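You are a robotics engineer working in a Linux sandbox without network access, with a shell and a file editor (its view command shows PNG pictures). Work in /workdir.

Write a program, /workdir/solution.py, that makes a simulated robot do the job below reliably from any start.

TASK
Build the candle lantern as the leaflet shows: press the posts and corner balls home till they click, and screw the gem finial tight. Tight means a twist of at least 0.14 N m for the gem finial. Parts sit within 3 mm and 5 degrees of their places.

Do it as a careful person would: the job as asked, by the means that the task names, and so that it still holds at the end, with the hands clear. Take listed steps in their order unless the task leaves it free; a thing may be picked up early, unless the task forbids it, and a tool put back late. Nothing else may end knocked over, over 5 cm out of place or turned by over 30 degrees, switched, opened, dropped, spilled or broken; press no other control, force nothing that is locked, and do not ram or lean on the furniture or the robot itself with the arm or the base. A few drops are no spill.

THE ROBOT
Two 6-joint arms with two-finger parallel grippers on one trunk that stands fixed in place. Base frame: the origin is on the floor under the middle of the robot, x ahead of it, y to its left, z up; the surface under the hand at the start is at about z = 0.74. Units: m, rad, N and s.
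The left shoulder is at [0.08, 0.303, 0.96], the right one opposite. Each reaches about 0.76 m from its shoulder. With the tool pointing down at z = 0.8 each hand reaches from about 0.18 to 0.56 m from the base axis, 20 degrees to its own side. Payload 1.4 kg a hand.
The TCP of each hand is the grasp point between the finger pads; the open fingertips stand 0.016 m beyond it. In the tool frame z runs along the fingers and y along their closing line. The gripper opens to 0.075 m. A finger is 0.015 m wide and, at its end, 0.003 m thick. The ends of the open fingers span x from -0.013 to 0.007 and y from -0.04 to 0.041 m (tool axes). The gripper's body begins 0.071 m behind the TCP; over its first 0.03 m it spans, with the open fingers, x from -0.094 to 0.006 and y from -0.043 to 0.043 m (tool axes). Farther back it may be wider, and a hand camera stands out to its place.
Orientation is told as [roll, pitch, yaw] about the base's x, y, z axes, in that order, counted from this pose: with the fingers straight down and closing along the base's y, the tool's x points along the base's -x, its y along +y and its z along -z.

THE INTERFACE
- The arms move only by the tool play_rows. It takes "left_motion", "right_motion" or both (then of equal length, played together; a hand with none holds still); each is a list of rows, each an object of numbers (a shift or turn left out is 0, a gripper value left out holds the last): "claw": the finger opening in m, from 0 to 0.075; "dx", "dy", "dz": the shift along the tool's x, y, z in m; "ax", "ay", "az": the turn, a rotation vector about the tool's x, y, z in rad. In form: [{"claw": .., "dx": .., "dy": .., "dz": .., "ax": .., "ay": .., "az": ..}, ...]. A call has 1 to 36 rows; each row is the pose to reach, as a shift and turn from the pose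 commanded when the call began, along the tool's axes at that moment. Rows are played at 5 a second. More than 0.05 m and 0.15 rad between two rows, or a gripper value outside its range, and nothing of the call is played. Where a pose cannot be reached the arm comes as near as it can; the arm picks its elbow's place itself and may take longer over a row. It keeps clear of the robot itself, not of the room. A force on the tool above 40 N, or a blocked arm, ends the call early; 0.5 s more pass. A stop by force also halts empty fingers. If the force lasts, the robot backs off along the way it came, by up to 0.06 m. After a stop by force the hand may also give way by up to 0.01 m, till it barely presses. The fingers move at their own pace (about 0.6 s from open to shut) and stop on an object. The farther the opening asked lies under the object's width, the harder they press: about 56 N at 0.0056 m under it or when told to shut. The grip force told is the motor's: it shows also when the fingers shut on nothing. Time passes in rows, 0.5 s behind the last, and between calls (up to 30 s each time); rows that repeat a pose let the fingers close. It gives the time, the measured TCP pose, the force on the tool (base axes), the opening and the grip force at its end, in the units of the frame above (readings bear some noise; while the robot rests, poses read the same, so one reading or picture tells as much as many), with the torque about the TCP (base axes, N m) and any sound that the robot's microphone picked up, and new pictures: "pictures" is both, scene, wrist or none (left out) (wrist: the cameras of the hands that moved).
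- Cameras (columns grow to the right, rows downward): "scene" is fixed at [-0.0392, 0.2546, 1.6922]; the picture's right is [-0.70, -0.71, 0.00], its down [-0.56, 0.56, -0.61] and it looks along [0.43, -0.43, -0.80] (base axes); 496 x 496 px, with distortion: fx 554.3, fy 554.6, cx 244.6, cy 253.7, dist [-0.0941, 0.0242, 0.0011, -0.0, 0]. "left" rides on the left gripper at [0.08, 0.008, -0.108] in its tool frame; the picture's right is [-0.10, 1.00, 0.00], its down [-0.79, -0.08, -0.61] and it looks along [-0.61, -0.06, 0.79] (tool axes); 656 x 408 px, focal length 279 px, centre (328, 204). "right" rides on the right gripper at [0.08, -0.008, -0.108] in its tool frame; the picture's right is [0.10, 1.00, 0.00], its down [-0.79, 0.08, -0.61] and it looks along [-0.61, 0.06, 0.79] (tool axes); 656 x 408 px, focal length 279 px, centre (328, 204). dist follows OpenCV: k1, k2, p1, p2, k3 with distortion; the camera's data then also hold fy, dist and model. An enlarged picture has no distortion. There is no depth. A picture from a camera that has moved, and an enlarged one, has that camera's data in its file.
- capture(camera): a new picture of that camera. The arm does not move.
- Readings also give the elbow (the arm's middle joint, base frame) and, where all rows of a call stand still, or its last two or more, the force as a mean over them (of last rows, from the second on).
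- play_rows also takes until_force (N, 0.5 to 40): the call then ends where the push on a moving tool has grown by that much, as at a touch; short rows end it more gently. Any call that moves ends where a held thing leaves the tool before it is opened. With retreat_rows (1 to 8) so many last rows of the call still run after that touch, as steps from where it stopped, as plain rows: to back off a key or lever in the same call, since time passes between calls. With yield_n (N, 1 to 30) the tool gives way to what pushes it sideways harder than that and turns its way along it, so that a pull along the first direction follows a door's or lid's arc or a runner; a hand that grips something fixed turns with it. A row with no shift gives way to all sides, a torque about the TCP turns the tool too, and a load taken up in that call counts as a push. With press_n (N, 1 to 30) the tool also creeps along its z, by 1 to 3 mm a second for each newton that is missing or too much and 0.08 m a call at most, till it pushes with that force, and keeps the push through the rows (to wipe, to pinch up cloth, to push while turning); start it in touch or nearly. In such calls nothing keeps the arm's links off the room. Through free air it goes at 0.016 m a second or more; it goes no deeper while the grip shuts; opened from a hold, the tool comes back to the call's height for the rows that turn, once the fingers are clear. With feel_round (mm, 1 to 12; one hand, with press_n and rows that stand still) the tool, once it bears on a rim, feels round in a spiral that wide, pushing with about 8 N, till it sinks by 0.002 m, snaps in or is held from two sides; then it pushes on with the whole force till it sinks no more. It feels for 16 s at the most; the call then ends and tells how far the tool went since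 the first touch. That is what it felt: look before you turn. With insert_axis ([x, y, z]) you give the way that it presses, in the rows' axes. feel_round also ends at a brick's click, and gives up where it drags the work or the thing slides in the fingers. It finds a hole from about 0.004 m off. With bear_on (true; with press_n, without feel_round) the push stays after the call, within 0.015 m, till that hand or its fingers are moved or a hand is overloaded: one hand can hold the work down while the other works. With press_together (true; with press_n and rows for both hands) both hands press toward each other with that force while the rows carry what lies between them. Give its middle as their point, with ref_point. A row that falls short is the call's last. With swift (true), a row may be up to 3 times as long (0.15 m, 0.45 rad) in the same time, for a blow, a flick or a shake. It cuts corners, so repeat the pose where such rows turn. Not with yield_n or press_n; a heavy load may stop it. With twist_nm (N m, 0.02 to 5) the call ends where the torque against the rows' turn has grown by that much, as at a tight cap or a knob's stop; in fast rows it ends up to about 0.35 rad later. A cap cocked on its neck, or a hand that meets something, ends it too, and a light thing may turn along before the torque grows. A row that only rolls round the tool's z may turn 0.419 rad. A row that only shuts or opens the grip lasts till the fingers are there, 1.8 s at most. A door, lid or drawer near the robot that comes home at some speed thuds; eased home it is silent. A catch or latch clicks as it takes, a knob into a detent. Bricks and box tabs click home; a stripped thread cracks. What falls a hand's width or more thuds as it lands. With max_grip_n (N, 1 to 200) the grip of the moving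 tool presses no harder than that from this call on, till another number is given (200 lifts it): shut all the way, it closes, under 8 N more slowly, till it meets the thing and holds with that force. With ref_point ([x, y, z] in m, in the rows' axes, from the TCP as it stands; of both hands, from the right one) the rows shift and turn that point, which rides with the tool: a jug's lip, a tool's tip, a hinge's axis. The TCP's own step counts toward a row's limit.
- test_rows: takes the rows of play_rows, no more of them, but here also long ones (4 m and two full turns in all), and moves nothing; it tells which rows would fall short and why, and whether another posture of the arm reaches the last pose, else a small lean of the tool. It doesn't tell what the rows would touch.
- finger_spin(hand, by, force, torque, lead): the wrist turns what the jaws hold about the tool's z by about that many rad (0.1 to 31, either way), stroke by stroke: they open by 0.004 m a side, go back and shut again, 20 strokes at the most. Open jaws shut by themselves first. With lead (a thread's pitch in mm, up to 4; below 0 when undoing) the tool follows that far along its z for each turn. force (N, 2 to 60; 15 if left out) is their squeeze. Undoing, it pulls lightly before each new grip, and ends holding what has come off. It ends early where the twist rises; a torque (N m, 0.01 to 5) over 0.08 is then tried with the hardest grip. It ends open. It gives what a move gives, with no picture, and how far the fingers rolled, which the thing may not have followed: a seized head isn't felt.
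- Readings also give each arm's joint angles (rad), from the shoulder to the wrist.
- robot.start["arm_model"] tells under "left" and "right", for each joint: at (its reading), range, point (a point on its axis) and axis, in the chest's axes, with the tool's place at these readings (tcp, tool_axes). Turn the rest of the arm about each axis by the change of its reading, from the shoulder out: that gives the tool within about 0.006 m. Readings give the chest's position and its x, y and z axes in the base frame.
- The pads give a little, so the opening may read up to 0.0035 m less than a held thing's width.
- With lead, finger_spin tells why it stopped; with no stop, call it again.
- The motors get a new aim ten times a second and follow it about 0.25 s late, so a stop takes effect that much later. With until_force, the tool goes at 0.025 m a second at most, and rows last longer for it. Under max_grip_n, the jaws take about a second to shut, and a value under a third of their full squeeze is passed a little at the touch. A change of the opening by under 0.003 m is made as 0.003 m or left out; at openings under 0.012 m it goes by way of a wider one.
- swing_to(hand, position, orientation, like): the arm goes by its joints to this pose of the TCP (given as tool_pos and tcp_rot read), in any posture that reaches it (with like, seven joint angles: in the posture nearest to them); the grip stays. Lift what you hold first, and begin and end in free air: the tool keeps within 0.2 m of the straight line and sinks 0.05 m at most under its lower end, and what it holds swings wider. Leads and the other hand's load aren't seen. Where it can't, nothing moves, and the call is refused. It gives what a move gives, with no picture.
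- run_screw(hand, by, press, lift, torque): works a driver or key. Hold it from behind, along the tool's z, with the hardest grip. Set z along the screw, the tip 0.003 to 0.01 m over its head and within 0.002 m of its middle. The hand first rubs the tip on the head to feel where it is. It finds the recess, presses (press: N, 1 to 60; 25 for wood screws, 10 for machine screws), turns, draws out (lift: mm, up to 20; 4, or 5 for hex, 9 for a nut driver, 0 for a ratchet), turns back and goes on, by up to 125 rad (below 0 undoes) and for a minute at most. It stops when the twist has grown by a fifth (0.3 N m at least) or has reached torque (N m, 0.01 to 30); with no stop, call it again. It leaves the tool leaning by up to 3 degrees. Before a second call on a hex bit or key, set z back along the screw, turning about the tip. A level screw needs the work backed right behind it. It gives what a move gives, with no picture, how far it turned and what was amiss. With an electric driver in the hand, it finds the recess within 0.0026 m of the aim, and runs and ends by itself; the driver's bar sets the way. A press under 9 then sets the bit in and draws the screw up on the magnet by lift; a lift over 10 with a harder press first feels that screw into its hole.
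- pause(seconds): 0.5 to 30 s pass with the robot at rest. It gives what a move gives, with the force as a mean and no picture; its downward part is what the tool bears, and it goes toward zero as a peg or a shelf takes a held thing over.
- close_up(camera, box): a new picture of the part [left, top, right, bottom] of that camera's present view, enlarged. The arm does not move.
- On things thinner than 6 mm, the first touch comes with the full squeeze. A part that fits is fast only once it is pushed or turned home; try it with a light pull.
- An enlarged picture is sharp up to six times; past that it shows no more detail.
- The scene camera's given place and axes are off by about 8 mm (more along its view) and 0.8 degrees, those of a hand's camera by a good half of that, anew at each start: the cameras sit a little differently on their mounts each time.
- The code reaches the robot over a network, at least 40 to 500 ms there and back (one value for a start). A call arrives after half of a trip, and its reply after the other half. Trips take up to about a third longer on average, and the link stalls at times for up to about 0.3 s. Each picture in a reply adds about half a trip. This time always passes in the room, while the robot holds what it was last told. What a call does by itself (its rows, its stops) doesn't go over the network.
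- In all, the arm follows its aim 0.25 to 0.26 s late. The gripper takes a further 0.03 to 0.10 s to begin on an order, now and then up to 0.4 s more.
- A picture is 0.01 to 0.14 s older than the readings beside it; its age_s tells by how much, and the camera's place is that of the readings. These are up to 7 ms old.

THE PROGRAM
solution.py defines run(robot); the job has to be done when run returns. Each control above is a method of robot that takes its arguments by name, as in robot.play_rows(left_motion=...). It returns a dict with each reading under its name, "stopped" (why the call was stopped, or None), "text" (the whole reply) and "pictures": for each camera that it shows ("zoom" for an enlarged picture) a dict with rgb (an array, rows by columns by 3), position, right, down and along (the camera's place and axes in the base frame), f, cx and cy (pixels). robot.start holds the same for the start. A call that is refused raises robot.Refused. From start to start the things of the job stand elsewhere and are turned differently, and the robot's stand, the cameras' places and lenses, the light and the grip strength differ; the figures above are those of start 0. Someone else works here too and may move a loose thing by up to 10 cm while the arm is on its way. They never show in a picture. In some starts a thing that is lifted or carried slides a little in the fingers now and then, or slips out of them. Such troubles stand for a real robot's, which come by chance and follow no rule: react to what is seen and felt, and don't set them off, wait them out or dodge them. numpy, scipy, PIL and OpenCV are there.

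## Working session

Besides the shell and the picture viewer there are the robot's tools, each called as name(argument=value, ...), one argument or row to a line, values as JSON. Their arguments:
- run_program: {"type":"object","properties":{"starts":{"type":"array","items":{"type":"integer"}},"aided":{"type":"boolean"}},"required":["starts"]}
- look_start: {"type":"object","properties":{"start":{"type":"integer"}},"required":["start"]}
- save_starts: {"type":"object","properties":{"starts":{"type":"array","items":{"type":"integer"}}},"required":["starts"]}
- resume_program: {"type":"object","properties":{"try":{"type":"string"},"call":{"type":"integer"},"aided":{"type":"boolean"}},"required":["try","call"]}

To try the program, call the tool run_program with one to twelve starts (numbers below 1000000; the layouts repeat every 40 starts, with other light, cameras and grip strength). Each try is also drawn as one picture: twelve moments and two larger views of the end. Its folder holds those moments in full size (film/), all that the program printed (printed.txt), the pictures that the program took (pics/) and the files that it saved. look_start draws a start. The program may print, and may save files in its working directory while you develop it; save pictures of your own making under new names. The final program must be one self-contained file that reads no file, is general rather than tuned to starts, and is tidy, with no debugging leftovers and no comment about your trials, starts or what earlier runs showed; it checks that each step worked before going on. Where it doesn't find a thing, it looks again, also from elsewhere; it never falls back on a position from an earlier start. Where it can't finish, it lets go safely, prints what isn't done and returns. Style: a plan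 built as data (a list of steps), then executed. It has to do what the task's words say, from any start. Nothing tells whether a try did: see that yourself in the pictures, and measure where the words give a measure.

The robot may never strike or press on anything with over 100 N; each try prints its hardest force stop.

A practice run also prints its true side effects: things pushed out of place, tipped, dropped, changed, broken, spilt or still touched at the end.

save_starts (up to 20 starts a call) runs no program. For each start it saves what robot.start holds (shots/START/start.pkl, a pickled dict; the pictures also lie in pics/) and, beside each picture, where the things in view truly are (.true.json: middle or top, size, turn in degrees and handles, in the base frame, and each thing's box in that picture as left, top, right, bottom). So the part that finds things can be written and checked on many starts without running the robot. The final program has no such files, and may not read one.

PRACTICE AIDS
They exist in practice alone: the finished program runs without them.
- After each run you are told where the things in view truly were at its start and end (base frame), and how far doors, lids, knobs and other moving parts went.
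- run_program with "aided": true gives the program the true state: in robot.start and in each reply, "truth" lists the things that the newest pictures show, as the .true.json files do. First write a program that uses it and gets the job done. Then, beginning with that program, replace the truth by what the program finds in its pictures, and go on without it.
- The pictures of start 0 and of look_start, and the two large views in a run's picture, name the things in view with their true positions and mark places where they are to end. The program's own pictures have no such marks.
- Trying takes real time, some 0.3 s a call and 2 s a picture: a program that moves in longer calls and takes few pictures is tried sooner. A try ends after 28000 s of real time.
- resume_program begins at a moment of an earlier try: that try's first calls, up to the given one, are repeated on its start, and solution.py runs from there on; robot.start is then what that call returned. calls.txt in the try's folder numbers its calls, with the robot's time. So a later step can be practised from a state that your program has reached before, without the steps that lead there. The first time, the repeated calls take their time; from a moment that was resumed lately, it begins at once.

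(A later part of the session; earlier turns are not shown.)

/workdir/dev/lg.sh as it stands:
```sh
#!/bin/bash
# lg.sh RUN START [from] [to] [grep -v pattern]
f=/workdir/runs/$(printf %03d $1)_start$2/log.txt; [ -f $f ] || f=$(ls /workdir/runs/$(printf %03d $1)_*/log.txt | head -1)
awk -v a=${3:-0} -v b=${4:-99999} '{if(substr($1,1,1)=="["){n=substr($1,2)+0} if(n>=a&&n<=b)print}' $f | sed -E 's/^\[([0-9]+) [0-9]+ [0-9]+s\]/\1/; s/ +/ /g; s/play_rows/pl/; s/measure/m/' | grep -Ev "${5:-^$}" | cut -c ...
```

run_program(
  starts=[120,121,122,123,124,125,126,127,128,129],
)

```text
start 120: the program ran to its end; ended at 1449 s after 1271 calls; force stops 0; side effects: none; picture: runs/046_start120/film.png
truly, at the start (base frame, m): lantern plinth middle [0.487, -0.206, 0.753], turned -164.0 degrees; mirror pane middle [0.289, 0.076, 0.797], turned -87.0 degrees; lattice pane middle [0.357, 0.079, 0.797], turned -87.0 degrees; lattice pane middle [0.425, 0.082, 0.797], turned -87.0 degrees; lattice pane middle [0.493, 0.085, 0.797], turned -87.0 degrees; candle cup middle [0.275, -0.359, 0.76], turned 64.0 degrees; battery candle middle [0.289, -0.499, 0.781], turned -176.0 degrees; top frame middle [0.437, -0.395, 0.759], turned -15.0 degrees; lantern roof middle [0.483, -0.562, 0.774], turned -90.0 degrees; grooved post middle [0.296, -0.044, 0.808], turned -87.0 degrees; grooved post middle [0.364, -0.041, 0.808], turned -87.0 degrees; grooved post middle [0.432, -0.038, 0.808], turned -87.0 degrees; grooved post middle [0.5, -0.035, 0.808], turned -87.0 degrees; gem finial middle [0.298, -0.585, 0.76], turned -90.0 degrees; corner ball middle [0.247, -0.548, 0.751], turned 23.0 degrees; corner ball middle [0.358, -0.52, 0.758], turned 5.0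 degrees
truly, at the end (base frame, m): lantern plinth middle [0.373, -0.204, 0.753], turned -153.0 degrees; mirror pane middle [0.418, -0.182, 0.809], turned 117.0 degrees; lattice pane middle [0.351, -0.159, 0.809], turned -153.0 degrees; lattice pane middle [0.396, -0.248, 0.809], turned -153.0 degrees; lattice pane middle [0.328, -0.226, 0.809], turned -63.0 degrees; top frame middle [0.373, -0.204, 0.871], turned 27.0 degrees; lantern roof middle [0.372, -0.204, 0.895], turned -62.0 degrees; grooved post middle [0.395, -0.137, 0.808], turned 117.0 degrees; grooved post middle [0.44, -0.226, 0.808], turned 117.0 degrees; grooved post middle [0.306, -0.182, 0.808], turned -63.0 degrees; grooved post middle [0.351, -0.271, 0.808], turned -63.0 degrees; gem finial middle [0.372, -0.204, 0.924], turned 146.0 degrees; corner ball middle [0.301, -0.18, 0.885], turned -56.0 degrees; corner ball middle [0.396, -0.132, 0.885], turned -118.0 degrees; corner ball middle [0.444, -0.227, 0.885], turned -139.0 degrees; corner ball middle [0.349, -0.275, 0.885], turned 79.0 degrees
calls 1271 done 20

start 121: the program ran to its end; ended at 1562 s after 1334 calls; force stops 0; side effects: none; picture: runs/046_start121/film.png
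truly, at the start (base frame, m): lantern plinth middle [0.4, -0.217, 0.753], turned -141.0 degrees; mirror pane middle [0.356, 0.061, 0.797], turned -85.0 degrees; lattice pane middle [0.424, 0.067, 0.797], turned -85.0 degrees; lattice pane middle [0.492, 0.072, 0.797], turned -85.0 degrees; lattice pane middle [0.56, 0.077, 0.797], turned -85.0 degrees; candle cup middle [0.353, -0.395, 0.76], turned -90.0 degrees; battery candle middle [0.353, -0.475, 0.781], turned -90.0 degrees; top frame middle [0.503, -0.425, 0.759], turned -90.0 degrees; lantern roof middle [0.533, -0.562, 0.774], turned -90.0 degrees; grooved post middle [0.367, -0.058, 0.808], turned -85.0 degrees; grooved post middle [0.435, -0.053, 0.808], turned -85.0 degrees; grooved post middle [0.503, -0.048, 0.808], turned -85.0 degrees; grooved post middle [0.571, -0.042, 0.808], turned -85.0 degrees; gem finial middle [0.315, -0.529, 0.76], turned -54.0 degrees; corner ball middle [0.268, -0.476, 0.75], turned 72.0 degrees; corner ball middle [0.448, -0.645, 0.75], turned -109.0 degrees
truly, at the end (base frame, m): lantern plinth middle [0.376, -0.225, 0.753], turned -153.0 degrees; lattice pane middle [0.331, -0.248, 0.809], turned -63.0 degrees; candle cup middle [0.375, -0.225, 0.772], turned 88.0 degrees; battery candle middle [0.374, -0.224, 0.797], turned -170.0 degrees; top frame middle [0.376, -0.224, 0.871], turned -63.0 degrees; lantern roof middle [0.376, -0.225, 0.895], turned -63.0 degrees; grooved post middle [0.398, -0.158, 0.808], turned 117.0 degrees; grooved post middle [0.443, -0.247, 0.808], turned -63.0 degrees; grooved post middle [0.309, -0.203, 0.808], turned 116.0 degrees; grooved post middle [0.354, -0.292, 0.808], turned -63.0 degrees; gem finial middle [0.376, -0.225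, 0.924], turned 102.0 degrees; corner ball middle [0.305, -0.201, 0.885], turned 136.0 degrees; corner ball middle [0.352, -0.295, 0.885], turned 161.0 degrees; corner ball middle [0.447, -0.248, 0.885], turned -172.0 degrees; corner ball middle [0.399, -0.153, 0.885], turned 164.0 degrees; roof board middle [0.458, -0.48, 0.758], turned -90.0 degrees
calls 1334 done 20 63 cameras do not agree where plinth is

start 122: the program ran to its end; ended at 2057 s after 1304 calls; force stops 0; side effects: none; picture: runs/046_start122/film.png
truly, at the start (base frame, m): lantern plinth middle [0.4, -0.069, 0.753], turned -82.0 degrees; mirror pane middle [0.326, 0.182, 0.797], turned -88.0 degrees; lattice pane middle [0.394, 0.184, 0.797], turned -88.0 degrees; lattice pane middle [0.462, 0.186, 0.797], turned -88.0 degrees; lattice pane middle [0.53, 0.188, 0.797], turned -88.0 degrees; candle cup middle [0.343, -0.502, 0.76], turned 61.0 degrees; battery candle middle [0.478, -0.48, 0.781], turned -25.0 degrees; top frame middle [0.48, -0.285, 0.759], turned 88.0 degrees; lantern roof middle [0.564, -0.488, 0.774], turned 5.0 degrees; grooved post middle [0.331, 0.062, 0.808], turned -88.0 degrees; grooved post middle [0.399, 0.064, 0.808], turned -88.0 degrees; grooved post middle [0.467, 0.066, 0.808], turned -88.0 degrees; grooved post middle [0.535, 0.068, 0.808], turned -88.0 degrees; gem finial middle [0.314, -0.419, 0.76], turned -87.0 degrees; corner ball middle [0.507, -0.398, 0.758], turned 72.0 degrees; corner ball middle [0.266, -0.358, 0.75], turned 103.0 degrees
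truly, at the end (base frame, m): lantern plinth middle [0.333, -0.079, 0.753], turned -71.0 degrees; lattice pane middle [0.351, -0.126, 0.809], turned -161.0 degrees; lattice pane middle [0.286, -0.096, 0.809], turned -70.0 degrees; top frame middle [0.333, -0.079, 0.871], turned -71.0 degrees; lantern roof middle [0.333, -0.08, 0.895], turned 19.0 degrees; grooved post middle [0.302, -0.143, 0.808], turned -162.0 degrees; gem finial middle [0.333, -0.08, 0.924], turned 91.0 degrees; corner ball middle [0.3, -0.147, 0.885], turned -105.0 degrees; corner ball middle [0.366, -0.012, 0.885], turned 138.0 degrees; corner ball middle [0.4, -0.113, 0.885], turned -121.0 degrees; corner ball middle [0.266, -0.046, 0.885], turned 97.0 degrees; roof board middle [0.462, -0.378, 0.758], turned -90.0 degrees
calls 1304 done 20

start 123: the program ran to its end; ended at 1499 s after 1335 calls; force stops 0; side effects: none; picture: runs/046_start123/film.png
truly, at the start (base frame, m): lantern plinth middle [0.377, -0.104, 0.753], turned 31.0 degrees; mirror pane middle [0.25, 0.169, 0.797], turned -89.0 degrees; lattice pane middle [0.318, 0.17, 0.797], turned -89.0 degrees; lattice pane middle [0.386, 0.17, 0.797], turned -89.0 degrees; lattice pane middle [0.454, 0.171, 0.797], turned -89.0 degrees; candle cup middle [0.248, -0.285, 0.76], turned -147.0 degrees; battery candle middle [0.241, -0.382, 0.781], turned -22.0 degrees; top frame middle [0.39, -0.297, 0.759], turned 76.0 degrees; lantern roof middle [0.463, -0.474, 0.774], turned -89.0 degrees; grooved post middle [0.253, 0.049, 0.808], turned -89.0 degrees; grooved post middle [0.321, 0.05, 0.808], turned -89.0 degrees; grooved post middle [0.389, 0.05, 0.808], turned -89.0 degrees; grooved post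 middle [0.457, 0.051, 0.808], turned -89.0 degrees; gem finial middle [0.221, -0.461, 0.76], turned -90.0 degrees; corner ball middle [0.35, -0.465, 0.758], turned 141.0 degrees; corner ball middle [0.306, -0.422, 0.758], turned -80.0 degrees
truly, at the end (base frame, m): lantern plinth middle [0.368, -0.109, 0.753], turned 26.0 degrees; mirror pane middle [0.413, -0.086, 0.809], turned -64.0 degrees; lattice pane middle [0.323, -0.131, 0.809], turned -64.0 degrees; lattice pane middle [0.391, -0.153, 0.809], turned -154.0 degrees; top frame middle [0.368, -0.109, 0.871], turned -65.0 degrees; lantern roof middle [0.369, -0.108, 0.895], turned 115.0 degrees; grooved post middle [0.435, -0.131, 0.808], turned -155.0 degrees; grooved post middle [0.391, -0.042, 0.808], turned -154.0 degrees; grooved post middle [0.301, -0.086, 0.808], turned -64.0 degrees; grooved post middle [0.345, -0.175, 0.808], turned -65.0 degrees; gem finial middle [0.369, -0.108, 0.924], turned -42.0 degrees; corner ball middle [0.438, -0.134, 0.885], turned -89.0 degrees; corner ball middle [0.297, -0.083, 0.885], turned 50.0 degrees; corner ball middle [0.393, -0.038, 0.885], turned -54.0 degrees; corner ball middle [0.342, -0.179, 0.885], turned -123.0 degrees; roof board middle [0.363, -0.39, 0.758], turned -89.0 degrees
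calls 1335 done 20 102 candle is not where it should be; 609 pane 2 is not where it should be; 621 pane 2 is not where it should be; 633 pane 2 is not where it should be

start 124: the program ran to its end; ended at 1527 s after 1247 calls; force stops 0; side effects: none; picture: runs/046_start124/film.png
truly, at the start (base frame, m): lantern plinth middle [0.511, -0.227, 0.753], turned -9.0 degrees; mirror pane middle [0.333, 0.087, 0.797], turned -90.0 degrees; lattice pane middle [0.401, 0.087, 0.797], turned -90.0 degrees; lattice pane middle [0.469, 0.088, 0.797], turned -90.0 degrees; lattice pane middle [0.537, 0.088, 0.797], turned -90.0 degrees; candle cup middle [0.319, -0.394, 0.76], turned -111.0 degrees; battery candle middle [0.294, -0.47, 0.777], turned 43.0 degrees; top frame middle [0.504, -0.415, 0.759], turned -87.0 degrees; lantern roof middle [0.541, -0.55, 0.774], turned -87.0 degrees; grooved post middle [0.335, -0.033, 0.808], turned -90.0 degrees; grooved post middle [0.403, -0.033, 0.808], turned -90.0 degrees; grooved post middle [0.471, -0.032, 0.808], turned -90.0 degrees; grooved post middle [0.539, -0.032, 0.808], turned -90.0 degrees; gem finial middle [0.464, -0.53, 0.76], turned 70.0 degrees; corner ball middle [0.472, -0.591, 0.758], turned -165.0 degrees; corner ball middle [0.272, -0.566, 0.75], turned -1.0 degrees
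truly, at the end (base frame, m): lantern plinth middle [0.389, -0.228, 0.753], turned -11.0 degrees; mirror pane middle [0.439, -0.238, 0.809], turned -101.0 degrees; lattice pane middle [0.398, -0.179, 0.809], turned 169.0 degrees; lattice pane middle [0.38, -0.277, 0.809], turned 169.0 degrees; lattice pane middle [0.34, -0.217, 0.809], turned -101.0 degrees; candle cup middle [0.388, -0.228, 0.772], turned 180.0 degrees; top frame middle [0.389, -0.228, 0.871], turned -12.0 degrees; lantern roof middle [0.389, -0.228, 0.895], turned -103.0 degrees; grooved post middle [0.448, -0.188, 0.808], turned -101.0 degrees; grooved post middle [0.428, -0.286, 0.808], turned 169.0 degrees; grooved post middle [0.35, -0.169, 0.808], turned -102.0 degrees; grooved post middle [0.33, -0.267, 0.808], turned -101.0 degrees; gem finial middle [0.389, -0.228, 0.924], turned -35.0 degrees; corner ball middle [0.326, -0.268, 0.885], turned -132.0 degrees; corner ball middle [0.43, -0.29, 0.885], turned -3.0 degrees; corner ball middle [0.452, -0.187, 0.885], turned -55.0 degrees
calls 1247 done 20 835 fingers do not get round ball 2

start 125: the program ran to its end; ended at 2135 s after 1643 calls; force stops 0; side effects: none; picture: runs/046_start125/film.png
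truly, at the start (base frame, m): lantern plinth middle [0.446, -0.132, 0.753], turned -7.0 degrees; mirror pane middle [0.227, 0.16, 0.797], turned -87.0 degrees; lattice pane middle [0.295, 0.164, 0.797], turned -87.0 degrees; lattice pane middle [0.363, 0.168, 0.797], turned -87.0 degrees; lattice pane middle [0.43, 0.172, 0.797], turned -87.0 degrees; candle cup middle [0.198, -0.252, 0.758], turned -41.0 degrees; battery candle middle [0.253, -0.375, 0.781], turned -90.0 degrees; top frame middle [0.403, -0.299, 0.759], turned -172.0 degrees; lantern roof middle [0.446, -0.46, 0.774], turned -176.0 degrees; grooved post middle [0.235, 0.04, 0.808], turned -87.0 degrees; grooved post middle [0.303, 0.044, 0.808], turned -87.0 degrees; grooved post middle [0.371, 0.048, 0.808], turned -87.0 degrees; grooved post middle [0.439, 0.052, 0.808], turned -87.0 degrees; gem finial middle [0.241, -0.446, 0.76], turned 83.0 degrees; corner ball middle [0.303, -0.437, 0.758], turned 127.0 degrees; corner ball middle [0.317, -0.504, 0.758], turned 11.0 degrees
truly, at the end (base frame, m): lantern plinth middle [0.369, -0.142, 0.753], turned -2.0 degrees; mirror pane middle [0.419, -0.144, 0.809], turned -92.0 degrees; lattice pane middle [0.319, -0.141, 0.809], turned -92.0 degrees; lattice pane middle [0.372, -0.092, 0.809], turned -2.0 degrees; lattice pane middle [0.367, -0.191, 0.809], turned -2.0 degrees; candle cup middle [0.37, -0.142, 0.772], turned -88.0 degrees; battery candle middle [0.37, -0.141, 0.797], turned -94.0 degrees; top frame middle [0.37, -0.142, 0.871], turned -93.0 degrees; lantern roof middle [0.37, -0.143, 0.895], turned -92.0 degrees; grooved post middle [0.418, -0.193, 0.808], turned -91.0 degrees; grooved post middle [0.421, -0.093, 0.808],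 turned 179.0 degrees; grooved post middle [0.321, -0.09, 0.808], turned -91.0 degrees; grooved post middle [0.318, -0.19, 0.808], turned -1.0 degrees; gem finial middle [0.37, -0.143, 0.924], turned 110.0 degrees; corner ball middle [0.42, -0.197, 0.885], turned 9.0 degrees; corner ball middle [0.314, -0.192, 0.885], turned 0.0 degrees
calls 1643 done 20 89 plinth is not where it should be; 690 pane 1 does not go home; 707 no camera shows seat for pane 1; 724 no camera shows seat for pane 1; 741 seat for pane 1 has moved; 896 no camera shows seat for pane 1; 913 no camera shows seat for pane 1; 930 no camera shows seat for pane 1; 947 no camera shows seat for pane 1; 964 no camera shows seat for pane 1; 981 no camera shows seat for pane 1; 999 no

start 126: the program ran to its end; ended at 1568 s after 1324 calls; force stops 0; side effects: none; picture: runs/046_start126/film.png
truly, at the start (base frame, m): lantern plinth middle [0.436, -0.208, 0.753], turned 13.0 degrees; mirror pane middle [0.341, 0.07, 0.797], turned -89.0 degrees; lattice pane middle [0.409, 0.071, 0.797], turned -89.0 degrees; lattice pane middle [0.477, 0.072, 0.797], turned -89.0 degrees; lattice pane middle [0.545, 0.073, 0.797], turned -89.0 degrees; candle cup middle [0.344, -0.387, 0.76], turned 77.0 degrees; battery candle middle [0.385, -0.463, 0.781], turned -78.0 degrees; top frame middle [0.504, -0.409, 0.759], turned 22.0 degrees; lantern roof middle [0.527, -0.634, 0.771], turned 98.0 degrees; grooved post middle [0.345, -0.05, 0.808], turned -89.0 degrees; grooved post middle [0.413, -0.049, 0.808], turned -89.0 degrees; grooved post middle [0.481, -0.048, 0.808], turned -89.0 degrees; grooved post middle [0.549, -0.047, 0.808], turned -89.0 degrees; gem finial middle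 [0.36, -0.549, 0.76], turned -117.0 degrees; corner ball middle [0.428, -0.601, 0.758], turned 139.0 degrees; corner ball middle [0.403, -0.53, 0.758], turned -90.0 degrees
truly, at the end (base frame, m): lantern plinth middle [0.367, -0.217, 0.753], turned 13.0 degrees; mirror pane middle [0.416, -0.206, 0.809], turned -77.0 degrees; lattice pane middle [0.356, -0.168, 0.809], turned -168.0 degrees; lattice pane middle [0.378, -0.266, 0.809], turned -167.0 degrees; lattice pane middle [0.319, -0.228, 0.809], turned -77.0 degrees; candle cup middle [0.366, -0.217, 0.772], turned -48.0 degrees; battery candle middle [0.366, -0.218, 0.797], turned 156.0 degrees; top frame middle [0.367, -0.217, 0.871], turned 12.0 degrees; lantern roof middle [0.368, -0.217, 0.895], turned -168.0 degrees; grooved post middle [0.405, -0.157, 0.808], turned -168.0 degrees; grooved post middle [0.427, -0.255, 0.808], turned -167.0 degrees; grooved post middle [0.307, -0.179, 0.808], turned -77.0 degrees; grooved post middle [0.329, -0.277, 0.808], turned -77.0 degrees; gem finial middle [0.368, -0.217, 0.924], turned 81.0 degrees; corner ball middle [0.326, -0.28, 0.885], turned 50.0 degrees; corner ball middle [0.43, -0.258, 0.885], turned 135.0 degrees
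calls 1324 done 20

start 127: the program ran to its end; ended at 1748 s after 1428 calls; force stops 0; side effects: none; picture: runs/046_start127/film.png
truly, at the start (base frame, m): lantern plinth middle [0.475, -0.226, 0.753], turned 2.0 degrees; mirror pane middle [0.318, 0.082, 0.797], turned -91.0 degrees; lattice pane middle [0.386, 0.08, 0.797], turned -91.0 degrees; lattice pane middle [0.454, 0.079, 0.797], turned -91.0 degrees; lattice pane middle [0.522, 0.077, 0.797], turned -91.0 degrees; candle cup middle [0.266, -0.408, 0.76], turned 163.0 degrees; battery candle middle [0.4, -0.539, 0.781], turned -110.0 degrees; top frame middle [0.449, -0.442, 0.759], turned -94.0 degrees; lantern roof middle [0.497, -0.657, 0.772], turned 130.0 degrees; grooved post middle [0.317, -0.038, 0.808], turned -91.0 degrees; grooved post middle [0.385, -0.04, 0.808], turned -91.0 degrees; grooved post middle [0.453, -0.041, 0.808], turned -91.0 degrees; grooved post middle [0.521, -0.043, 0.808], turned -91.0 degrees; gem finial middle [0.251, -0.586, 0.76], turned 19.0 degrees; corner ball middle [0.214, -0.476, 0.75], turned -138.0 degrees; corner ball middle [0.341, -0.54, 0.758], turned -94.0 degrees
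truly, at the end (base frame, m): lantern plinth middle [0.383, -0.23, 0.753], turned 1.0 degrees; mirror pane middle [0.433, -0.229, 0.809], turned -89.0 degrees; lattice pane middle [0.382, -0.179, 0.809], turned -179.0 degrees; lattice pane middle [0.383, -0.28, 0.809], turned -179.0 degrees; lattice pane middle [0.333, -0.23, 0.809], turned -89.0 degrees; candle cup middle [0.382, -0.23, 0.772], turned -65.0 degrees; battery candle middle [0.381, -0.23, 0.797], turned 65.0 degrees; top frame middle [0.383, -0.23, 0.871], turned 90.0 degrees; lantern roof middle [0.383, -0.23, 0.895], turned 180.0 degrees; grooved post middle [0.432, -0.179, 0.808], turned -89.0 degrees; grooved post middle [0.434, -0.279, 0.808], turned 91.0 degrees; grooved post middle [0.332, -0.18, 0.808], turned -89.0 degrees; grooved post middle [0.334, -0.28, 0.808], turned -89.0 degrees; gem finial middle [0.383, -0.23, 0.924], turned -151.0 degrees; corner ball middle [0.436, -0.177, 0.885], turned -52.0 degrees; corner ball middle [0.33, -0.283, 0.885], turned 99.0 degrees
calls 1428 done 20 576 no camera shows seat for pane 2; 857 frame is not where it should be

start 128: the program ran to its end; ended at 2402 s after 1686 calls; force stops 0; side effects: none; picture: runs/046_start128/film.png
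truly, at the start (base frame, m): lantern plinth middle [0.507, 0.039, 0.753], turned 124.0 degrees; mirror pane middle [0.391, 0.328, 0.797], turned -88.0 degrees; lattice pane middle [0.458, 0.33, 0.797], turned -88.0 degrees; lattice pane middle [0.526, 0.333, 0.797], turned -88.0 degrees; lattice pane middle [0.594, 0.335, 0.797], turned -88.0 degrees; candle cup middle [0.363, -0.141, 0.76], turned 26.0 degrees; battery candle middle [0.423, -0.218, 0.781], turned 30.0 degrees; top frame middle [0.553, -0.175, 0.759], turned -90.0 degrees; lantern roof middle [0.583, -0.312, 0.774], turned -90.0 degrees; grooved post middle [0.397, 0.208, 0.808], turned -88.0 degrees; grooved post middle [0.465, 0.21, 0.808], turned -88.0 degrees; grooved post middle [0.533, 0.213, 0.808], turned -88.0 degrees; grooved post middle [0.6, 0.215, 0.808], turned -88.0 degrees; gem finial middle [0.346, -0.326, 0.755], turned 180.0 degrees; corner ball middle [0.431, -0.155, 0.758], turned -70.0 degrees; corner ball middle [0.46, -0.299, 0.758], turned 31.0 degrees
truly, at the end (base frame, m): lantern plinth middle [0.394, 0.067, 0.753], turned 110.0 degrees; mirror pane middle [0.44, 0.085, 0.809], turned 110.0 degrees; lattice pane middle [0.377, 0.114, 0.809], turned -160.0 degrees; lattice pane middle [0.411, 0.02, 0.809], turned -160.0 degrees; lattice pane middle [0.346, 0.05, 0.809], turned 110.0 degrees; candle cup middle [0.395, 0.067, 0.772], turned -103.0 degrees; battery candle middle [0.395, 0.068, 0.797], turned -121.0 degrees; top frame middle [0.394, 0.068, 0.871], turned -70.0 degrees; lantern roof middle [0.394, 0.067, 0.895], turned -71.0 degrees; grooved post middle [0.423, 0.131, 0.808], turned -70.0 degrees; grooved post middle [0.458, 0.037, 0.808], turned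 -159.0 degrees; grooved post middle [0.329, 0.096, 0.808], turned 110.0 degrees; gem finial middle [0.394, 0.067, 0.924], turned 46.0 degrees; corner ball middle [0.326, 0.099, 0.885], turned -5.0 degrees; corner ball middle [0.462, 0.036, 0.885], turned 97.0 degrees; corner ball middle [0.362, 0.0, 0.885], turned -116.0 degrees
calls 1686 done 20 80 cannot find finial; 140 cup is not where it should be; 1087 ball 4 lies otherwise than it seemed; 1317 roof is not where it should be; 1533 fingers do not get round finial

start 129: the program ran to its end; ended at 1413 s after 1218 calls; force stops 0; side effects: none; picture: runs/046_start129/film.png
truly, at the start (base frame, m): lantern plinth middle [0.423, -0.104, 0.753], turned -26.0 degrees; mirror pane middle [0.232, 0.182, 0.797], turned -93.0 degrees; lattice pane middle [0.299, 0.179, 0.797], turned -93.0 degrees; lattice pane middle [0.367, 0.176, 0.797], turned -93.0 degrees; lattice pane middle [0.435, 0.173, 0.797], turned -93.0 degrees; candle cup middle [0.253, -0.295, 0.76], turned -90.0 degrees; battery candle middle [0.283, -0.413, 0.781], turned 155.0 degrees; top frame middle [0.403, -0.325, 0.759], turned -90.0 degrees; lantern roof middle [0.437, -0.493, 0.774], turned 47.0 degrees; grooved post middle [0.228, 0.062, 0.808], turned -93.0 degrees; grooved post middle [0.296, 0.059, 0.808], turned -93.0 degrees; grooved post middle [0.364, 0.056, 0.808], turned -93.0 degrees; grooved post middle [0.432, 0.053, 0.808], turned -93.0 degrees; gem finial middle [0.159, -0.444, 0.752], turned -164.0 degrees; corner ball middle [0.243, -0.506, 0.758], turned 134.0 degrees; corner ball middle [0.196, -0.363, 0.752], turned -41.0 degrees
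truly, at the end (base frame, m): lantern plinth middle [0.308, -0.09, 0.753], turned -40.0 degrees; lattice pane middle [0.276, -0.129, 0.809], turned -40.0 degrees; top frame middle [0.308, -0.091, 0.871], turned -40.0 degrees; lantern roof middle [0.309, -0.091, 0.895], turned -40.0 degrees; grooved post middle [0.301, -0.02, 0.808], turned -130.0 degrees; grooved post middle [0.237, -0.097, 0.808], turned -130.0 degrees; gem finial middle [0.309, -0.091, 0.924], turned -18.0 degrees; corner ball middle [0.383, -0.084, 0.885], turned -42.0 degrees; corner ball middle [0.233, -0.097, 0.885], turned 94.0 degrees; corner ball middle [0.302, -0.016, 0.885], turned 112.0 degrees; roof board middle [0.358, -0.38, 0.758], turned -90.0 degrees
calls 1218 done 20 155 candle is not where it should be; 620 plinth is not where it should be; 743 ball 2 is not where it should be
```

```bash
cd /workdir; W=130 dev/lg.sh 46 125 600 1080 ' m |pl |test_rows|examine|FRONT|NOT THERE' | head -120
```

```text
604 ALIGN [-0.31 1.19 10.13 0.77 0.02 -0.66] doubt 0.49
616 ALIGN [ 1.05 2.15 5.89 -0.12 -0.27 -0.4 ] doubt 0.53
628 ALIGN [-2.2 3.91 7.59 1.24 0.02 0.44] doubt 0.58
634 DOWN [19.6 -3.7 91.16 -0.65 -4.01 -0.39]
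646 DOWN [33.65 -2.55 75.43 0.26 -6.77 -0.93]
657 DOWN [34.35 -1.1 72.87 0.64 -7.05 -1.12]
669 DOWN [33.34 0.12 67.27 0.17 -6.89 0.11]
680 DOWN [28.47 1.77 62.12 0.33 -6.1 0.24]
689 IN [18.3 4.13 60.31 1.03 -1.23 0.22]
690 TROUBLE right lattice pane : the pane 1 does not go home
691 PLACE costs [ 3.38 1000001.37]
694 LOOKOUTS 589 [2.71 3.16 3.36 3.49]
706 ALIGN [-0.1 -2.43 19.67 -0.08 0.28 -0.76] doubt 17.73
707 TROUBLE right lattice pane : no camera shows the seat for the pane 1
708 PLACE costs [ 5.53 1000001.52]
711 LOOKOUTS 539 [3.08 3.14 3.54 3.59]
723 ALIGN [-1.01 1.27 17.75 -0.16 1.41 -0.04] doubt 17.76
724 TROUBLE right lattice pane : no camera shows the seat for the pane 1
725 PLACE costs [ 7.49 1000001.8 ]
725 REGRASP direct 7.5 down 1000000.0 over 1000006.1 [-0.77 -0.05 -0.64]
728 LOOKOUTS 546 [3.13 3.43 3.49 3.77]
740 ALIGN [-32.33 -6.26 40.83 -3.24 24.27 -4.37] doubt 1.46
741 TROUBLE right lattice pane : the seat for the pane 1 has moved
742 PLACE costs [1000003.92 1000006.96]
742 REGRASP direct 1000003.9 down 1000000.0 over 1000006.1 [-0.96 -0.01 -0.28]
742 PLACE costs [1000003.93 1000003.93 1000003.93]
750 DOWN [ 1.85 -2.01 1.81 0.03 -1.66 -0.26]
755 FETCH pane 3 left cost 6.1 tilt 48 [-8.2 0. 78.53] slant 0
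769 PLACE costs [ 3.79 1000001.62]
771 LOOKOUTS 695 [2.9 3.76 3.81 3.84]
782 ALIGN [ 7.28 -0.88 25.79 -0.37 -0.89 -2.28] doubt 1.33
794 ALIGN [-2.31 1.62 3.48 -0.25 0.03 -0.06] doubt 0.40
806 ALIGN [-0.01 -0.59 -0.03 0.14 0.18 -0.02] doubt 0.35
808 DOWN [-1.46 -0.4 92.53 -0.47 0.42 -0.4 ]
818 DOWN [-1.62 -1.43 61.23 -0.48 0.24 -0.73]
829 DOWN [-3.36 -0.52 21.24 -0.54 0.68 -0.9 ]
839 DOWN [-0.03 -0.23 2.32 -0.03 -0.08 -1.25]
849 DOWN [ 2.83 0.35 1.5 0.37 -0.5 -1.31]
857 IN [ 2.49 -0.21 1.39 0.56 -0.23 -0.87]
863 SEATED [True, True] [-0.04 0.1 -2.03 -7.58 0.04 0.75]
863 CHECKPOINT front lattice pane
865 FETCH pane 1 right cost 2.8 tilt 39 [ 8.86 0. 79.68] slant 0
881 PLACE costs [ 1.33 1000000.91]
883 LOOKOUTS 556 [6.21 6.77 7. 7.17]
895 ALIGN [-1.75 -0.54 22.96 0.04 0.01 1.5 ] doubt 16.96
896 TROUBLE front lattice pane : no camera shows the seat for the pane 1
897 PLACE costs [ 3.45 1000000.98]
900 LOOKOUTS 577 [5.3 6.62 6.73 7.41]
912 ALIGN [-1.89 -1.22 18.89 -0.52 0.46 -0.2 ] doubt 17.09
913 TROUBLE front lattice pane : no camera shows the seat for the pane 1
914 PLACE costs [ 5.56 1000000.96]
917 LOOKOUTS 545 [6.05 6.88 7.2 7.21]
929 ALIGN [-2.53 2.47 15.37 0.9 0.97 0.5 ] doubt 17.23
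930 TROUBLE front lattice pane : no camera shows the seat for the pane 1
931 PLACE costs [ 7.67 1000000.91]
931 REGRASP direct 7.7 down 1000000.0 over 1000006.1 [-0.58 -0.03 -0.81]
934 LOOKOUTS 538 [5.9 6.35 6.5 6.69]
946 ALIGN [-3.09 4.02 19.34 0.58 0.95 0.01] doubt 17.13
947 TROUBLE front lattice pane : no camera shows the seat for the pane 1
948 PLACE costs [ 9.82 1000000.92]
948 REGRASP direct 9.8 down 1000000.0 over 1000006.1 [-0.58 -0.03 -0.81]
951 LOOKOUTS 520 [5.72 6.63 6.74 6.81]
963 ALIGN [-2.97 3.33 20.42 0.73 0.5 -0.01] doubt 17.20
964 TROUBLE front lattice pane : no camera shows the seat for the pane 1
965 PLACE costs [ 12.02 1000000.98]
965 REGRASP direct 12.0 down 1000000.0 over 1000006.1 [-0.6 -0.04 -0.8 ]
968 LOOKOUTS 565 [5.95 6.09 7.03 7.04]
980 ALIGN [-2.62 1.06 21.65 -0.47 0.68 -0.17] doubt 17.06
981 TROUBLE front lattice pane : no camera shows the seat for the pane 1
982 PLACE costs [ 14.35 1000001.11]
982 REGRASP direct 14.4 down 1000000.0 over 1000006.1 [-0.63 -0.02 -0.77]
985 LOOKOUTS 532 [5.24 5.9 6.25 6.48]
998 ALIGN [ 1.1 2.76 22.19 0.42 -0.33 -0.13] doubt 24.64
999 TROUBLE front lattice pane : no camera shows the seat for the pane 1
1001 PLACE costs [ 16.37 1000001.18]
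1001 REGRASP direct 16.4 down 1000000.0 over 1000006.1 [-0.65 -0.04 -0.76]
1004 LOOKOUTS 543 [5.52 5.77 5.79 6.44]
1016 ALIGN [-4.02 -4.61 19.94 -1.12 0.58 -0.52] doubt 17.14
1017 TROUBLE front lattice pane : no camera shows the seat for the pane 1
1018 PLACE costs [ 18.46 1000001.22]
1018 REGRASP direct 18.5 down 1000000.0 over 1000006.1 [-0.66 -0.05 -0.75]
1021 LOOKOUTS 575 [5.12 6.2 6.32 6.37]
1033 ALIGN [-3.82 -4.38 21.01 -0.53 0.75 -0.35] doubt 17.17
1034 TROUBLE front lattice pane : no camera shows the seat for the pane 1
1035 PLACE costs [ 20.55 1000001.28]
1035 REGRASP direct 20.6 down 1000000.0 over 1000006.1 [-0.67 -0.05 -0.74]
1038 LOOKOUTS 539 [6.56 7.18 7.27 7.4 ]
1050 ALIGN [ 0.02 0.29 8.06 -10.72 -2.23 -3.49] doubt 1.13
1060 ALIGN [-2.22 -2.28 6.04 -5.09 2.25 -0.83] doubt 0.85
1072 ALIGN [-1.56 -3.58 -4.3 -4.25 -1.37 1.59] doubt 0.72
```

```bash
cd /workdir; W=130 dev/lg.sh 46 125 575 760 'test_rows|examine|FRONT| m . (left|right) ' | grep -v "None sup" | head -150
```

```text
575 pl r 1 [-0.8 -1.34 2.62 0.25 -0.24 0.31] F[-2. -4. -0.] T[0.04 0.02 0.01] w16.1 
576 pl r 2 [0. 0. 0. 0. 0. 0.] F[-1. -1. 0.] T[-0.02 -0.04 0.05] w2.1 
577 pl r 6 [-13.44 -0.18 -32.61 0. -0.1 0.59] F[-1. -2. -2.] T[0.06 0. 0.01] w2.1 
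578 m r pane 1 True sup 0.64 seen 0.58 surp 0 moved [-0.1 1.2 -0.6 0.7 0.1 0.1] z1.5
579 m r pane 1 True sup 0.65 seen 0.56 surp 0 moved [-0. 0.5 -0.3 0.2 -0. 0. ] z1.5
579 PLACE costs [ 1.01 1000000.39]
581 pl r 17 [ 275.69 -69.53 -217.27 35.72 1.08 88.14] F[2. 0. 2.] T[-0.01 0.07 0.01] w2.1 
581 LOOKOUTS 558 [2.9 2.98 3.28 3.3 ]
583 pl l 20 [ 279.09 -437.26 128.51 57.26 -23.39 79.55] F[0. 0. 1.] T[0.01 0.02 0.02] w10.1 
585 m r pane 1 True sup 0.60 seen 0.56 surp 0 moved [ 0.3 0. -0.3 0. -0.1 -0.1] z1.5
587 m r post 1 True sup 0.76 seen 0.53 surp 5 moved [-0.2 -1.7 -0.8 -0.1 0.1 0.9] z3.6
591 m l post 4 True sup 0.81 seen 0.16 surp 13 moved [-8. 1.7 -4.1 0.4 0.4 -0.7] z2.7
592 m l pane 1 True sup 0.79 seen 0.90 surp 18 moved [ 4.5 -2.6 4.3 -0.3 0.9 0.8] z3.0
592 ALIGN [ 1.37 6.04 24.36 0.59 1.17 0.34] doubt 0.68
593 pl r 5 [10.2 -5.01 16.89 0.56 -1.17 0.02] F[1. 1. 1.] T[ 0.01 0.04 -0.02] w2.1 
594 pl r 4 [ 0.21 0.52 -0.18 0.38 0.52 -0.31] F[ 1. -0. 3.] T[0.02 0.08 0.01] w2.1 
595 pl r 4 [ 0.76 0.07 -0.35 0.14 0.29 -0.03] F[1. 2. 2.] T[-0.01 0. -0.02] w2.1 
596 pl r 4 [ 1.02 -0.01 -0.45 0.06 0.23 -0.08] F[-1. -0. 3.] T[-0.04 0.03 -0.02] w2.1 
597 m r pane 1 True sup 0.63 seen 0.60 surp 6 moved [-0.6 0.7 -0.5 0.3 0.2 -0.9] z1.5
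599 m r post 1 True sup 0.79 seen 0.39 surp 1 moved [-0.8 -0.4 -0.7 -0.1 0.1 0.3] z3.5
604 m l pane 1 True sup 0.69 seen 0.88 surp 13 moved [ 0.9 0.4 -0.1 0.6 -0.2 0.7] z3.0
604 ALIGN [-0.31 1.19 10.13 0.77 0.02 -0.66] doubt 0.49
605 pl r 3 [ 1.75 0.37 3.51 0.37 -0.07 -0.95] F[1. 0. 2.] T[ 0.08 0.12 -0.01] w2.1 
606 pl r 4 [ 0.88 -1.27 -0.39 0.35 0.21 -0.54] F[4. 2. 4.] T[ 0.02 0.21 -0.06] w2.1 
607 pl r 4 [ 1.17 -0.26 -0.55 0.3 0.43 -0.33] F[1. 0. 2.] T[0.04 0. 0.01] w2.1 
608 pl r 4 [ 0.83 -1.18 -0.33 0.15 0.21 0.05] F[3. 2. 3.] T[ 0.03 0.14 -0.05] w2.1 
609 m r pane 1 True sup 0.61 seen 0.60 surp 5 moved [-0.5 -0.3 -0.4 -0.3 0.2 -0.4] z1.5
611 m r post 1 True sup 0.76 seen 0.38 surp 2 moved [-0.3 -1.5 -0.5 -0.1 0.1 0.1] z3.4
616 m l pane 1 True sup 0.75 seen 0.89 surp 2 moved [ 0.2 -1. 0.3 -0.1 -0.1 0.1] z3.0
616 ALIGN [ 1.05 2.15 5.89 -0.12 -0.27 -0.4 ] doubt 0.53
617 pl r 4 [ 0.92 -2.07 -0.49 -0.27 0.31 -0.32] F[1. 2. 2.] T[-0.01 -0.01 -0.08] w2.1 
618 pl r 4 [ 0.64 -0.33 -0.23 -0.33 0.18 -0.11] F[3. 2. 1.] T[ 0.06 -0.02 -0.06] w2.1 
619 pl r 4 [ 0.65 -0.76 -0.27 -0. 0.28 -0.22] F[1. 2. 2.] T[ 0.06 -0.02 -0.1 ] w2.1 
620 pl r 4 [-0.57 -0.91 0.24 0.35 -0.36 0.17] F[2. 2. 2.] T[ 0.04 0.07 -0.04] w2.1 
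621 m r pane 1 True sup 0.60 seen 0.61 surp 2 moved [-0.3 0.2 -0.4 0.1 0.1 -0.3] z1.5
623 m r post 1 True sup 0.75 seen 0.45 surp 5 moved [ 0.1 -2.3 -0.2 -0.2 0. -0.1] z3.4
628 m l pane 1 True sup 0.68 seen 0.89 surp 10 moved [ 0.2 0.4 -0.2 0.4 -0.2 0.7] z3.0
628 ALIGN [-2.2 3.91 7.59 1.24 0.02 0.44] doubt 0.58
629 pl r 4 [-1.22 -2.27 2.02 1.28 -0.03 -0.08] F[1. 2. 7.] T[ 0.1 0.39 -0.1 ] w2.1 
630 pl r 4 [-0.14 0.67 4.37 0.37 -0.28 -0.05] F[ 2. 2. 12.] T[ 0.12 0.57 -0.04] w2.1 
631 pl r 4 [-0.81 0.18 0.31 0.2 -0.06 0.13] F[1. 1. 8.] T[ 0.08 0.43 -0.04] w2.1 
632 pl r 4 [-0.74 0.61 0.32 -0.31 -0.06 0.23] F[0. 1. 8.] T[ 0.12 0.5 -0.01] w2.1 
633 pl r 4 [ 6.3 1.97 16.63 -0.39 -0.3 0.23] F[ 5. 2. 10.] T[0.02 0.57 0. ] w2.3 
634 pl r 13 [-10.55 -1.06 -2.39 0.08 -2.79 -0.09] F[-1. -0. 2.] T[ 0.12 0.09 -0.05] w2.1 
634 DOWN [19.6 -3.7 91.16 -0.65 -4.01 -0.39]
635 m r pane 1 True sup 0.47 seen 0.60 surp 6 moved [-2. 2.4 0.6 1.6 1.2 -0.8] z1.5
637 m r post 1 True sup 0.47 seen 0.32 surp 7 moved [-1.4 -2.1 -0.6 -0.2 0.1 -0.6] z3.0
642 m l pane 1 False sup 0.17 seen 0.69 surp -1 moved [ 0. -0. -0. 0. 0. 0.] z3.0
643 m l pane 1 False sup 0.18 seen 0.78 surp -1 moved [ 0. -0. 0. 0. 0. -0.] z3.0
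644 pl r 6 [20.34 0.97 21.22 1.21 1.64 -0.96] F[ 1. -1. 9.] T[0.03 0.51 0.02] w2.1 
645 pl r 7 [ 3.72 1.17 8.68 -0.11 -0.05 -0.05] F[-2. -2. 9.] T[ 0.04 0.38 -0.04] w2.1 
646 pl r 13 [-26.89 -1.06 -6.43 -0.07 -5.95 1.16] F[-2. -0. 4.] T[ 0.08 0.24 -0.02] w2.1 
646 DOWN [33.65 -2.55 75.43 0.26 -6.77 -0.93]
647 m r pane 1 True sup 0.55 seen 0.53 surp 1 moved [-3.1 1.3 0.8 1.5 1.6 -1.1] z1.5
649 m r post 1 True sup 0.63 seen 0.29 surp 2 moved [-0.4 -1.4 -0.3 -0.1 0.1 0. ] z2.6
654 m l pane 1 False sup 0.13 seen 0.56 surp -1 moved [ 0. 0. 0. 0. -0. 0.] z3.0
655 m l pane 1 False sup 0.09 seen 0.54 surp -1 moved [-0. 0. 0. -0. 0. 0.] z3.0
656 pl r 7 [30.44 0.71 10.53 0.63 4.23 -2.96] F[ 0. -0. 11.] T[ 0.04 0.35 -0.09] w2.1 
657 pl r 13 [-28.7 -0.87 -8.11 -0.14 -6.09 1.63] F[-1. 2. 5.] T[ 0.1 0.24 -0.07] w2.1 
657 DOWN [34.35 -1.1 72.87 0.64 -7.05 -1.12]
658 m r pane 1 True sup 0.73 seen 0.50 surp 18 moved [-6. 4.2 1.9 -1. 3.6 5.5] z1.5
660 m r post 1 False sup 0.32 seen 0.40 surp -1 moved [0. 0. 0. 0. 0. 0.] z2.6
665 m l pane 1 False sup 0.11 seen 0.51 surp -1 moved [ 0. 0. 0. -0. -0. -0.] z3.0
666 m l pane 1 False sup 0.06 seen 0.43 surp -1 moved [ 0. 0. 0. 0. -0. -0.] z3.0
667 pl r 7 [30.72 -4.67 9.38 2.59 2.54 3.57] F[ 1. 0. 14.] T[0.07 0.5 0.31] w2.3 
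668 pl r 7 [ 1.83 0.63 3.28 -0.06 -0.02 -0.01] F[ 0. -1. 13.] T[0.09 0.4 0.16] w2.1 
669 pl r 13 [-30.17 2.15 -7.38 -0.87 -6.24 0.42] F[-2. 1. 6.] T[ 0.13 0.43 -0.12] w2.1 
669 DOWN [33.34 0.12 67.27 0.17 -6.89 0.11]
670 m r pane 1 True sup 0.72 seen 0.49 surp 1 moved [-11. 2.2 -2.6 1. 4.3 0.2] z1.5
672 m r post 1 True sup 0.53 seen 0.33 surp 2 moved [-0.4 -1.7 -0.6 -0.1 0.1 -0. ] z2.5
677 m l pane 1 False sup 0.12 seen 0.48 surp -1 moved [ 0. 0. 0. -0. -0. -0.] z2.9
678 m l pane 1 False sup 0.17 seen 0.48 surp -1 moved [-0. 0. 0. -0. 0. -0.] z2.9
679 pl r 7 [28.42 -3.59 10.6 1.53 1.94 -0.6 ] F[-2. 1. 14.] T[0.09 0.33 0.01] w2.1 
680 pl r 13 [-26.87 2.67 -7.07 -0.6 -5.19 0.82] F[-3. 2. 7.] T[ 0.18 0.45 -0.14] w2.1 
680 DOWN [28.47 1.77 62.12 0.33 -6.1 0.24]
681 m r pane 1 True sup 0.74 seen 0.46 surp 0 moved [-9. 1.1 -1.6 0.6 4.8 0. ] z1.5
683 m r post 1 True sup 0.56 seen 0.28 surp 2 moved [ 0.4 -1.4 0. -0.2 0. 0. ] z2.5
688 m l pane 1 False sup 0.18 seen 0.47 surp -1 moved [ 0. 0. -0. 0. 0. 0.] z2.9
689 m l pane 1 False sup 0.20 seen 0.47 surp -1 moved [ 0. 0. -0. 0. 0. 0.] z2.9
689 IN [18.3 4.13 60.31 1.03 -1.23 0.22]
690 pl r 10 [-37.91 -3.6 -44.35 -0.31 -0.89 -0.04] F[-4. -3. -3.] T[ 0.08 -0.08 0.04] w2.1 
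690 TROUBLE right lattice pane : the pane 1 does not go home
691 m r pane 1 True sup 0.68 seen 0.42 surp 1 moved [-5.3 -1. -1. -0.2 4. -0.5] z1.6
691 PLACE costs [ 3.38 1000001.37]
692 pl l 20 [ 118.68 167.97 -491.07 -57.18 25.12 -79.24] F[ 0. -0. -3.] T[ 0.07 -0.07 0.05] w10.1 
694 pl r 3 [ 0.13 0.98 -21.87 -1.41 -4.46 1.48] F[4. 4. 2.] T[ 0.04 0.12 -0.01] w2.1 
694 LOOKOUTS 589 [2.71 3.16 3.36 3.49]
696 pl l 22 [ 289.61 -467.92 147.19 63.28 -24.2 80.21] F[1. 1. 2.] T[ 0.06 0.08 -0.02] w10.1 
698 m r pane 1 True sup 0.82 seen 0.47 surp 0 moved [-0.6 -0.2 -0.4 -0.1 0.6 0. ] z1.6
700 m r post 1 True sup 0.60 seen 0.20 surp 6 moved [ 0.8 1.4 -0.2 0. -0.1 0.5] z4.5
705 m l pane 1 False sup 0.36 seen 0.73 surp -1 moved [ 0. 0. -0. 0. 0. 0.] z3.1
706 m l pane 1 False sup 0.40 seen 0.78 surp -1 moved [ 0. 0. 0. -0. -0. -0.] z3.1
706 ALIGN [-0.1 -2.43 19.67 -0.08 0.28 -0.76] doubt 17.73
707 pl r 1 [ 1.11 1.01 -0.45 -0.16 -0.12 -0.09] F[ 1. 0. -0.] T[0. 0.03 0.01] w2.1 
707 TROUBLE right lattice pane : no camera shows the seat for the pane 1
708 m r pane 1 True sup 0.77 seen 0.41 surp 0 moved [-1.6 -0. 0.5 0.1 1.7 -0. ] z1.6
708 PLACE costs [ 5.53 1000001.52]
709 pl l 22 [ 87.03 119.65 -550.96 -63.76 23.83 -80.14] F[-3. -4. -3.] T[ 0.04 -0.04 -0.02] w10.1 
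711 pl r 3 [ 2.31 1.89 0.72 -0.64 -1.85 -0.31] F[2. 0. 1.] T[ 0.03 0.03 -0.02] w2.1 
711 LOOKOUTS 539 [3.08 3.14 3.54 3.59]
713 pl l 21 [ 327.14 -476.67 43.65 49.09 11.05 79.83] F[-4. 2. -0.] T[ 0.02 -0.01 0.03] w10.1 
715 m r pane 1 True sup 0.80 seen 0.43 surp 0 moved [-0.7 0. -0.7 0. 1.2 0. ] z1.6
717 m r post 1 False sup 0.30 seen 0.18 surp -1 moved [ 0. -0. -0. -0. 0. -0.] z4.5
720 m l post 1 True sup 0.81 seen 0.49 surp 2 moved [-0.6 -0.7 0.7 -0.1 0.2 0.2] z4.5
721 m l post 4 True sup 0.79 seen 0.60 surp 9 moved [ 0.6 -1.4 0.2 -0. 0.2 0.6] z4.5
722 m l pane 1 False sup 0.17 seen 0.88 surp -1 moved [ 0. -0. -0. 0. -0. -0.] z2.5
723 m l pane 1 False sup 0.21 seen 0.93 surp -1 moved [-0. -0. 0. 0. 0. 0.] z2.5
723 ALIGN [-1.01 1.27 17.75 -0.16 1.41 -0.04] doubt 17.76
724 pl r 1 [ 0.51 0.22 -0.06 -0.01 0.01 -0.03] F[2. 0. 1.] T[0.01 0. 0.02] w2.1 
724 TROUBLE right lattice pane : no camera shows the seat for the pane 1
725 m r pane 1 True sup 0.80 seen 0.42 surp 0 moved [-2.7 -0.1 -1.4 -0.1 2.8 0. ] z1.7
725 PLACE costs [ 7.49 1000001.8 ]
725 REGRASP direct 7.5 down 1000000.0 over 1000006.1 [-0.77 -0.05 -0.64]
726 pl l 21 [ 347.46 201.55 -417.4 -48.63 -11.73 -80.02] F[1. 1. 0.] T[ 0.03 -0.05 0.04] w10.1 
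728 pl r 3 [-0.44 -1.54 -3.13 -0.34 -4.21 0.59] F[2. 2. 2.] T[ 0.04 0.05 -0.01] w2.1 
728 LOOKOUTS 546 [3.13 3.43 3.49 3.77]
730 pl l 25 [ 346.39 -357.62 69.59 96.98 -2.28 131.1 ] F[ 5. 1. -0.] T[0.13 0.01 0. ] w10.1 
732 m r pane 1 True sup 0.86 seen 0.51 surp 0 moved [-0.2 0. -0.2 -0. 0.5 0.1] z1.7
734 m r post 1 False sup 0.40 seen 0.21 surp -1 moved [ 0. 0. -0. -0. -0. 0.] z4.5
737 m l post 1 True sup 0.61 seen 0.20 surp 1 moved [ 0.6 0.3 -0.3 0.2 -0.1 0. ] z3.1
738 m l post 4 True sup 0.59 seen 0.22 surp 2 moved [-0.2 -0.2 0.4 0.2 0.2 0.1] z3.3
739 m l pane 1 False sup 0.07 seen 0.90 surp -1 moved [ 0. 0. 0. -0. 0. -0.] z3.5
740 m l pane 1 True sup 0.70 seen 0.74 surp 15 moved [-31.1 -7.4 24.4 -3.3 23.5 -4.4] z3.5
740 ALIGN [-32.33 -6.26 40.83 -3.24 24.27 -4.37] doubt 1.46
741 pl r 1 [-0.37 0.43 -0.93 0.01 0.07 -0.06] F[1. 0. 0.] T[ 0.03 -0.01 0.07] w2.1 
741 TROUBLE right lattice pane : the seat for the pane 1 has moved
742 m r pane 1 True sup 0.70 seen 0.47 surp 20 moved [ 0.5 3.2 0.4 3.7 -0. 3.5] z1.2
742 PLACE costs [1000003.92 1000006.96]
742 REGRASP direct 1000003.9 down 1000000.0 over 1000006.1 [-0.96 -0.01 -0.28]
742 PLACE costs [1000003.93 1000003.93 1000003.93]
743 pl l 25 [ 102.46 -267.26 -411.69 -96.82 3.02 -131. ] F[-4. -5. -5.] T[ 0.03 -0.02 -0.06] w10.1 
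745 pl r 23 [ 183.09 -440.52 33.07 62.89 25.06 134.32] F[-2. 5. 0.] T[-0.08 0.01 0.04] w2.1 
746 m r pane 1 True sup 0.69 seen 0.39 surp 21 moved [1.3 0.9 3.1 0.9 0.6 0.2] z1.2
747 pl r 3 [-3.34 0.99 21.02 -0.56 -0.14 0.65] F[ 1. -1. 1.] T[0.06 0.01 0. ] w2.1 
748 pl r 5 [-0.83 -1.9 24.17 0.07 -0.04 0.13] F[-1. 0. 6.] T[ 0.16 -0.1 0.01] w2.1 
749 pl r 3 [ 0.03 0.04 2.01 0. 0. -0. ] F[-1. -0. 9.] T[ 0.2 -0.19 0.06] w2.1 
750 pl r 13 [ 0.75 1.8 -9.16 -0.52 1.25 0.19] F[-0. 1. 2.] T[0.09 0.01 0.05] w2.1 
750 DOWN [ 1.85 -2.01 1.81 0.03 -1.66 -0.26]
751 pl r 2 [0. 0. 0. 0. 0. 0.] F[-0. 2. 2.] T[ 0.04 0.03 -0.01] w10.1 
752 pl r 9 [ -0.95 -0.83 -70.49 -0.44 0.28 0.11] F[-0. 1. -1.] T[-0.06 0.01 0.03] w10.1 
753 m r pane 1 True sup 0.54 seen 0.60 surp 1 moved [-1.4 -1.9 0.7 1.9 -0.7 -2.8] z1.8
754 pl r 16 [ 37.99 -68.17 -150.97 2.89 -0.59 -99.29] F[-3. 6. -4.] T[-0.1 0. -0.09] w10.1 
755 FETCH pane 3 left cost 6.1 tilt 48 [-8.2 0. 78.53] slant 0
756 pl l 22 [ 123.18 -354.18 123.18 57.78 -23.73 125.81] F[-4. 0. 1.] T[ 0.01 0.06 -0.03] w16.1 
757 m l rack True sup 0.78 seen 0.58 surp 2 moved [ 1.1 0.7 0.5 0.1 -0.4 -0.1] z1.5
758 m l pane 3 True sup 0.58 seen 0.79 surp 1 moved [ 0.1 -0. -0. 0.2 -1.9 -0. ] z2.1
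760 pl l 3 [-2.72 -5.86 16.72 -0.84 -0.74 1.97] F[3. 1. 0.] T[ 0. -0.02 -0.01] w16.1 
```

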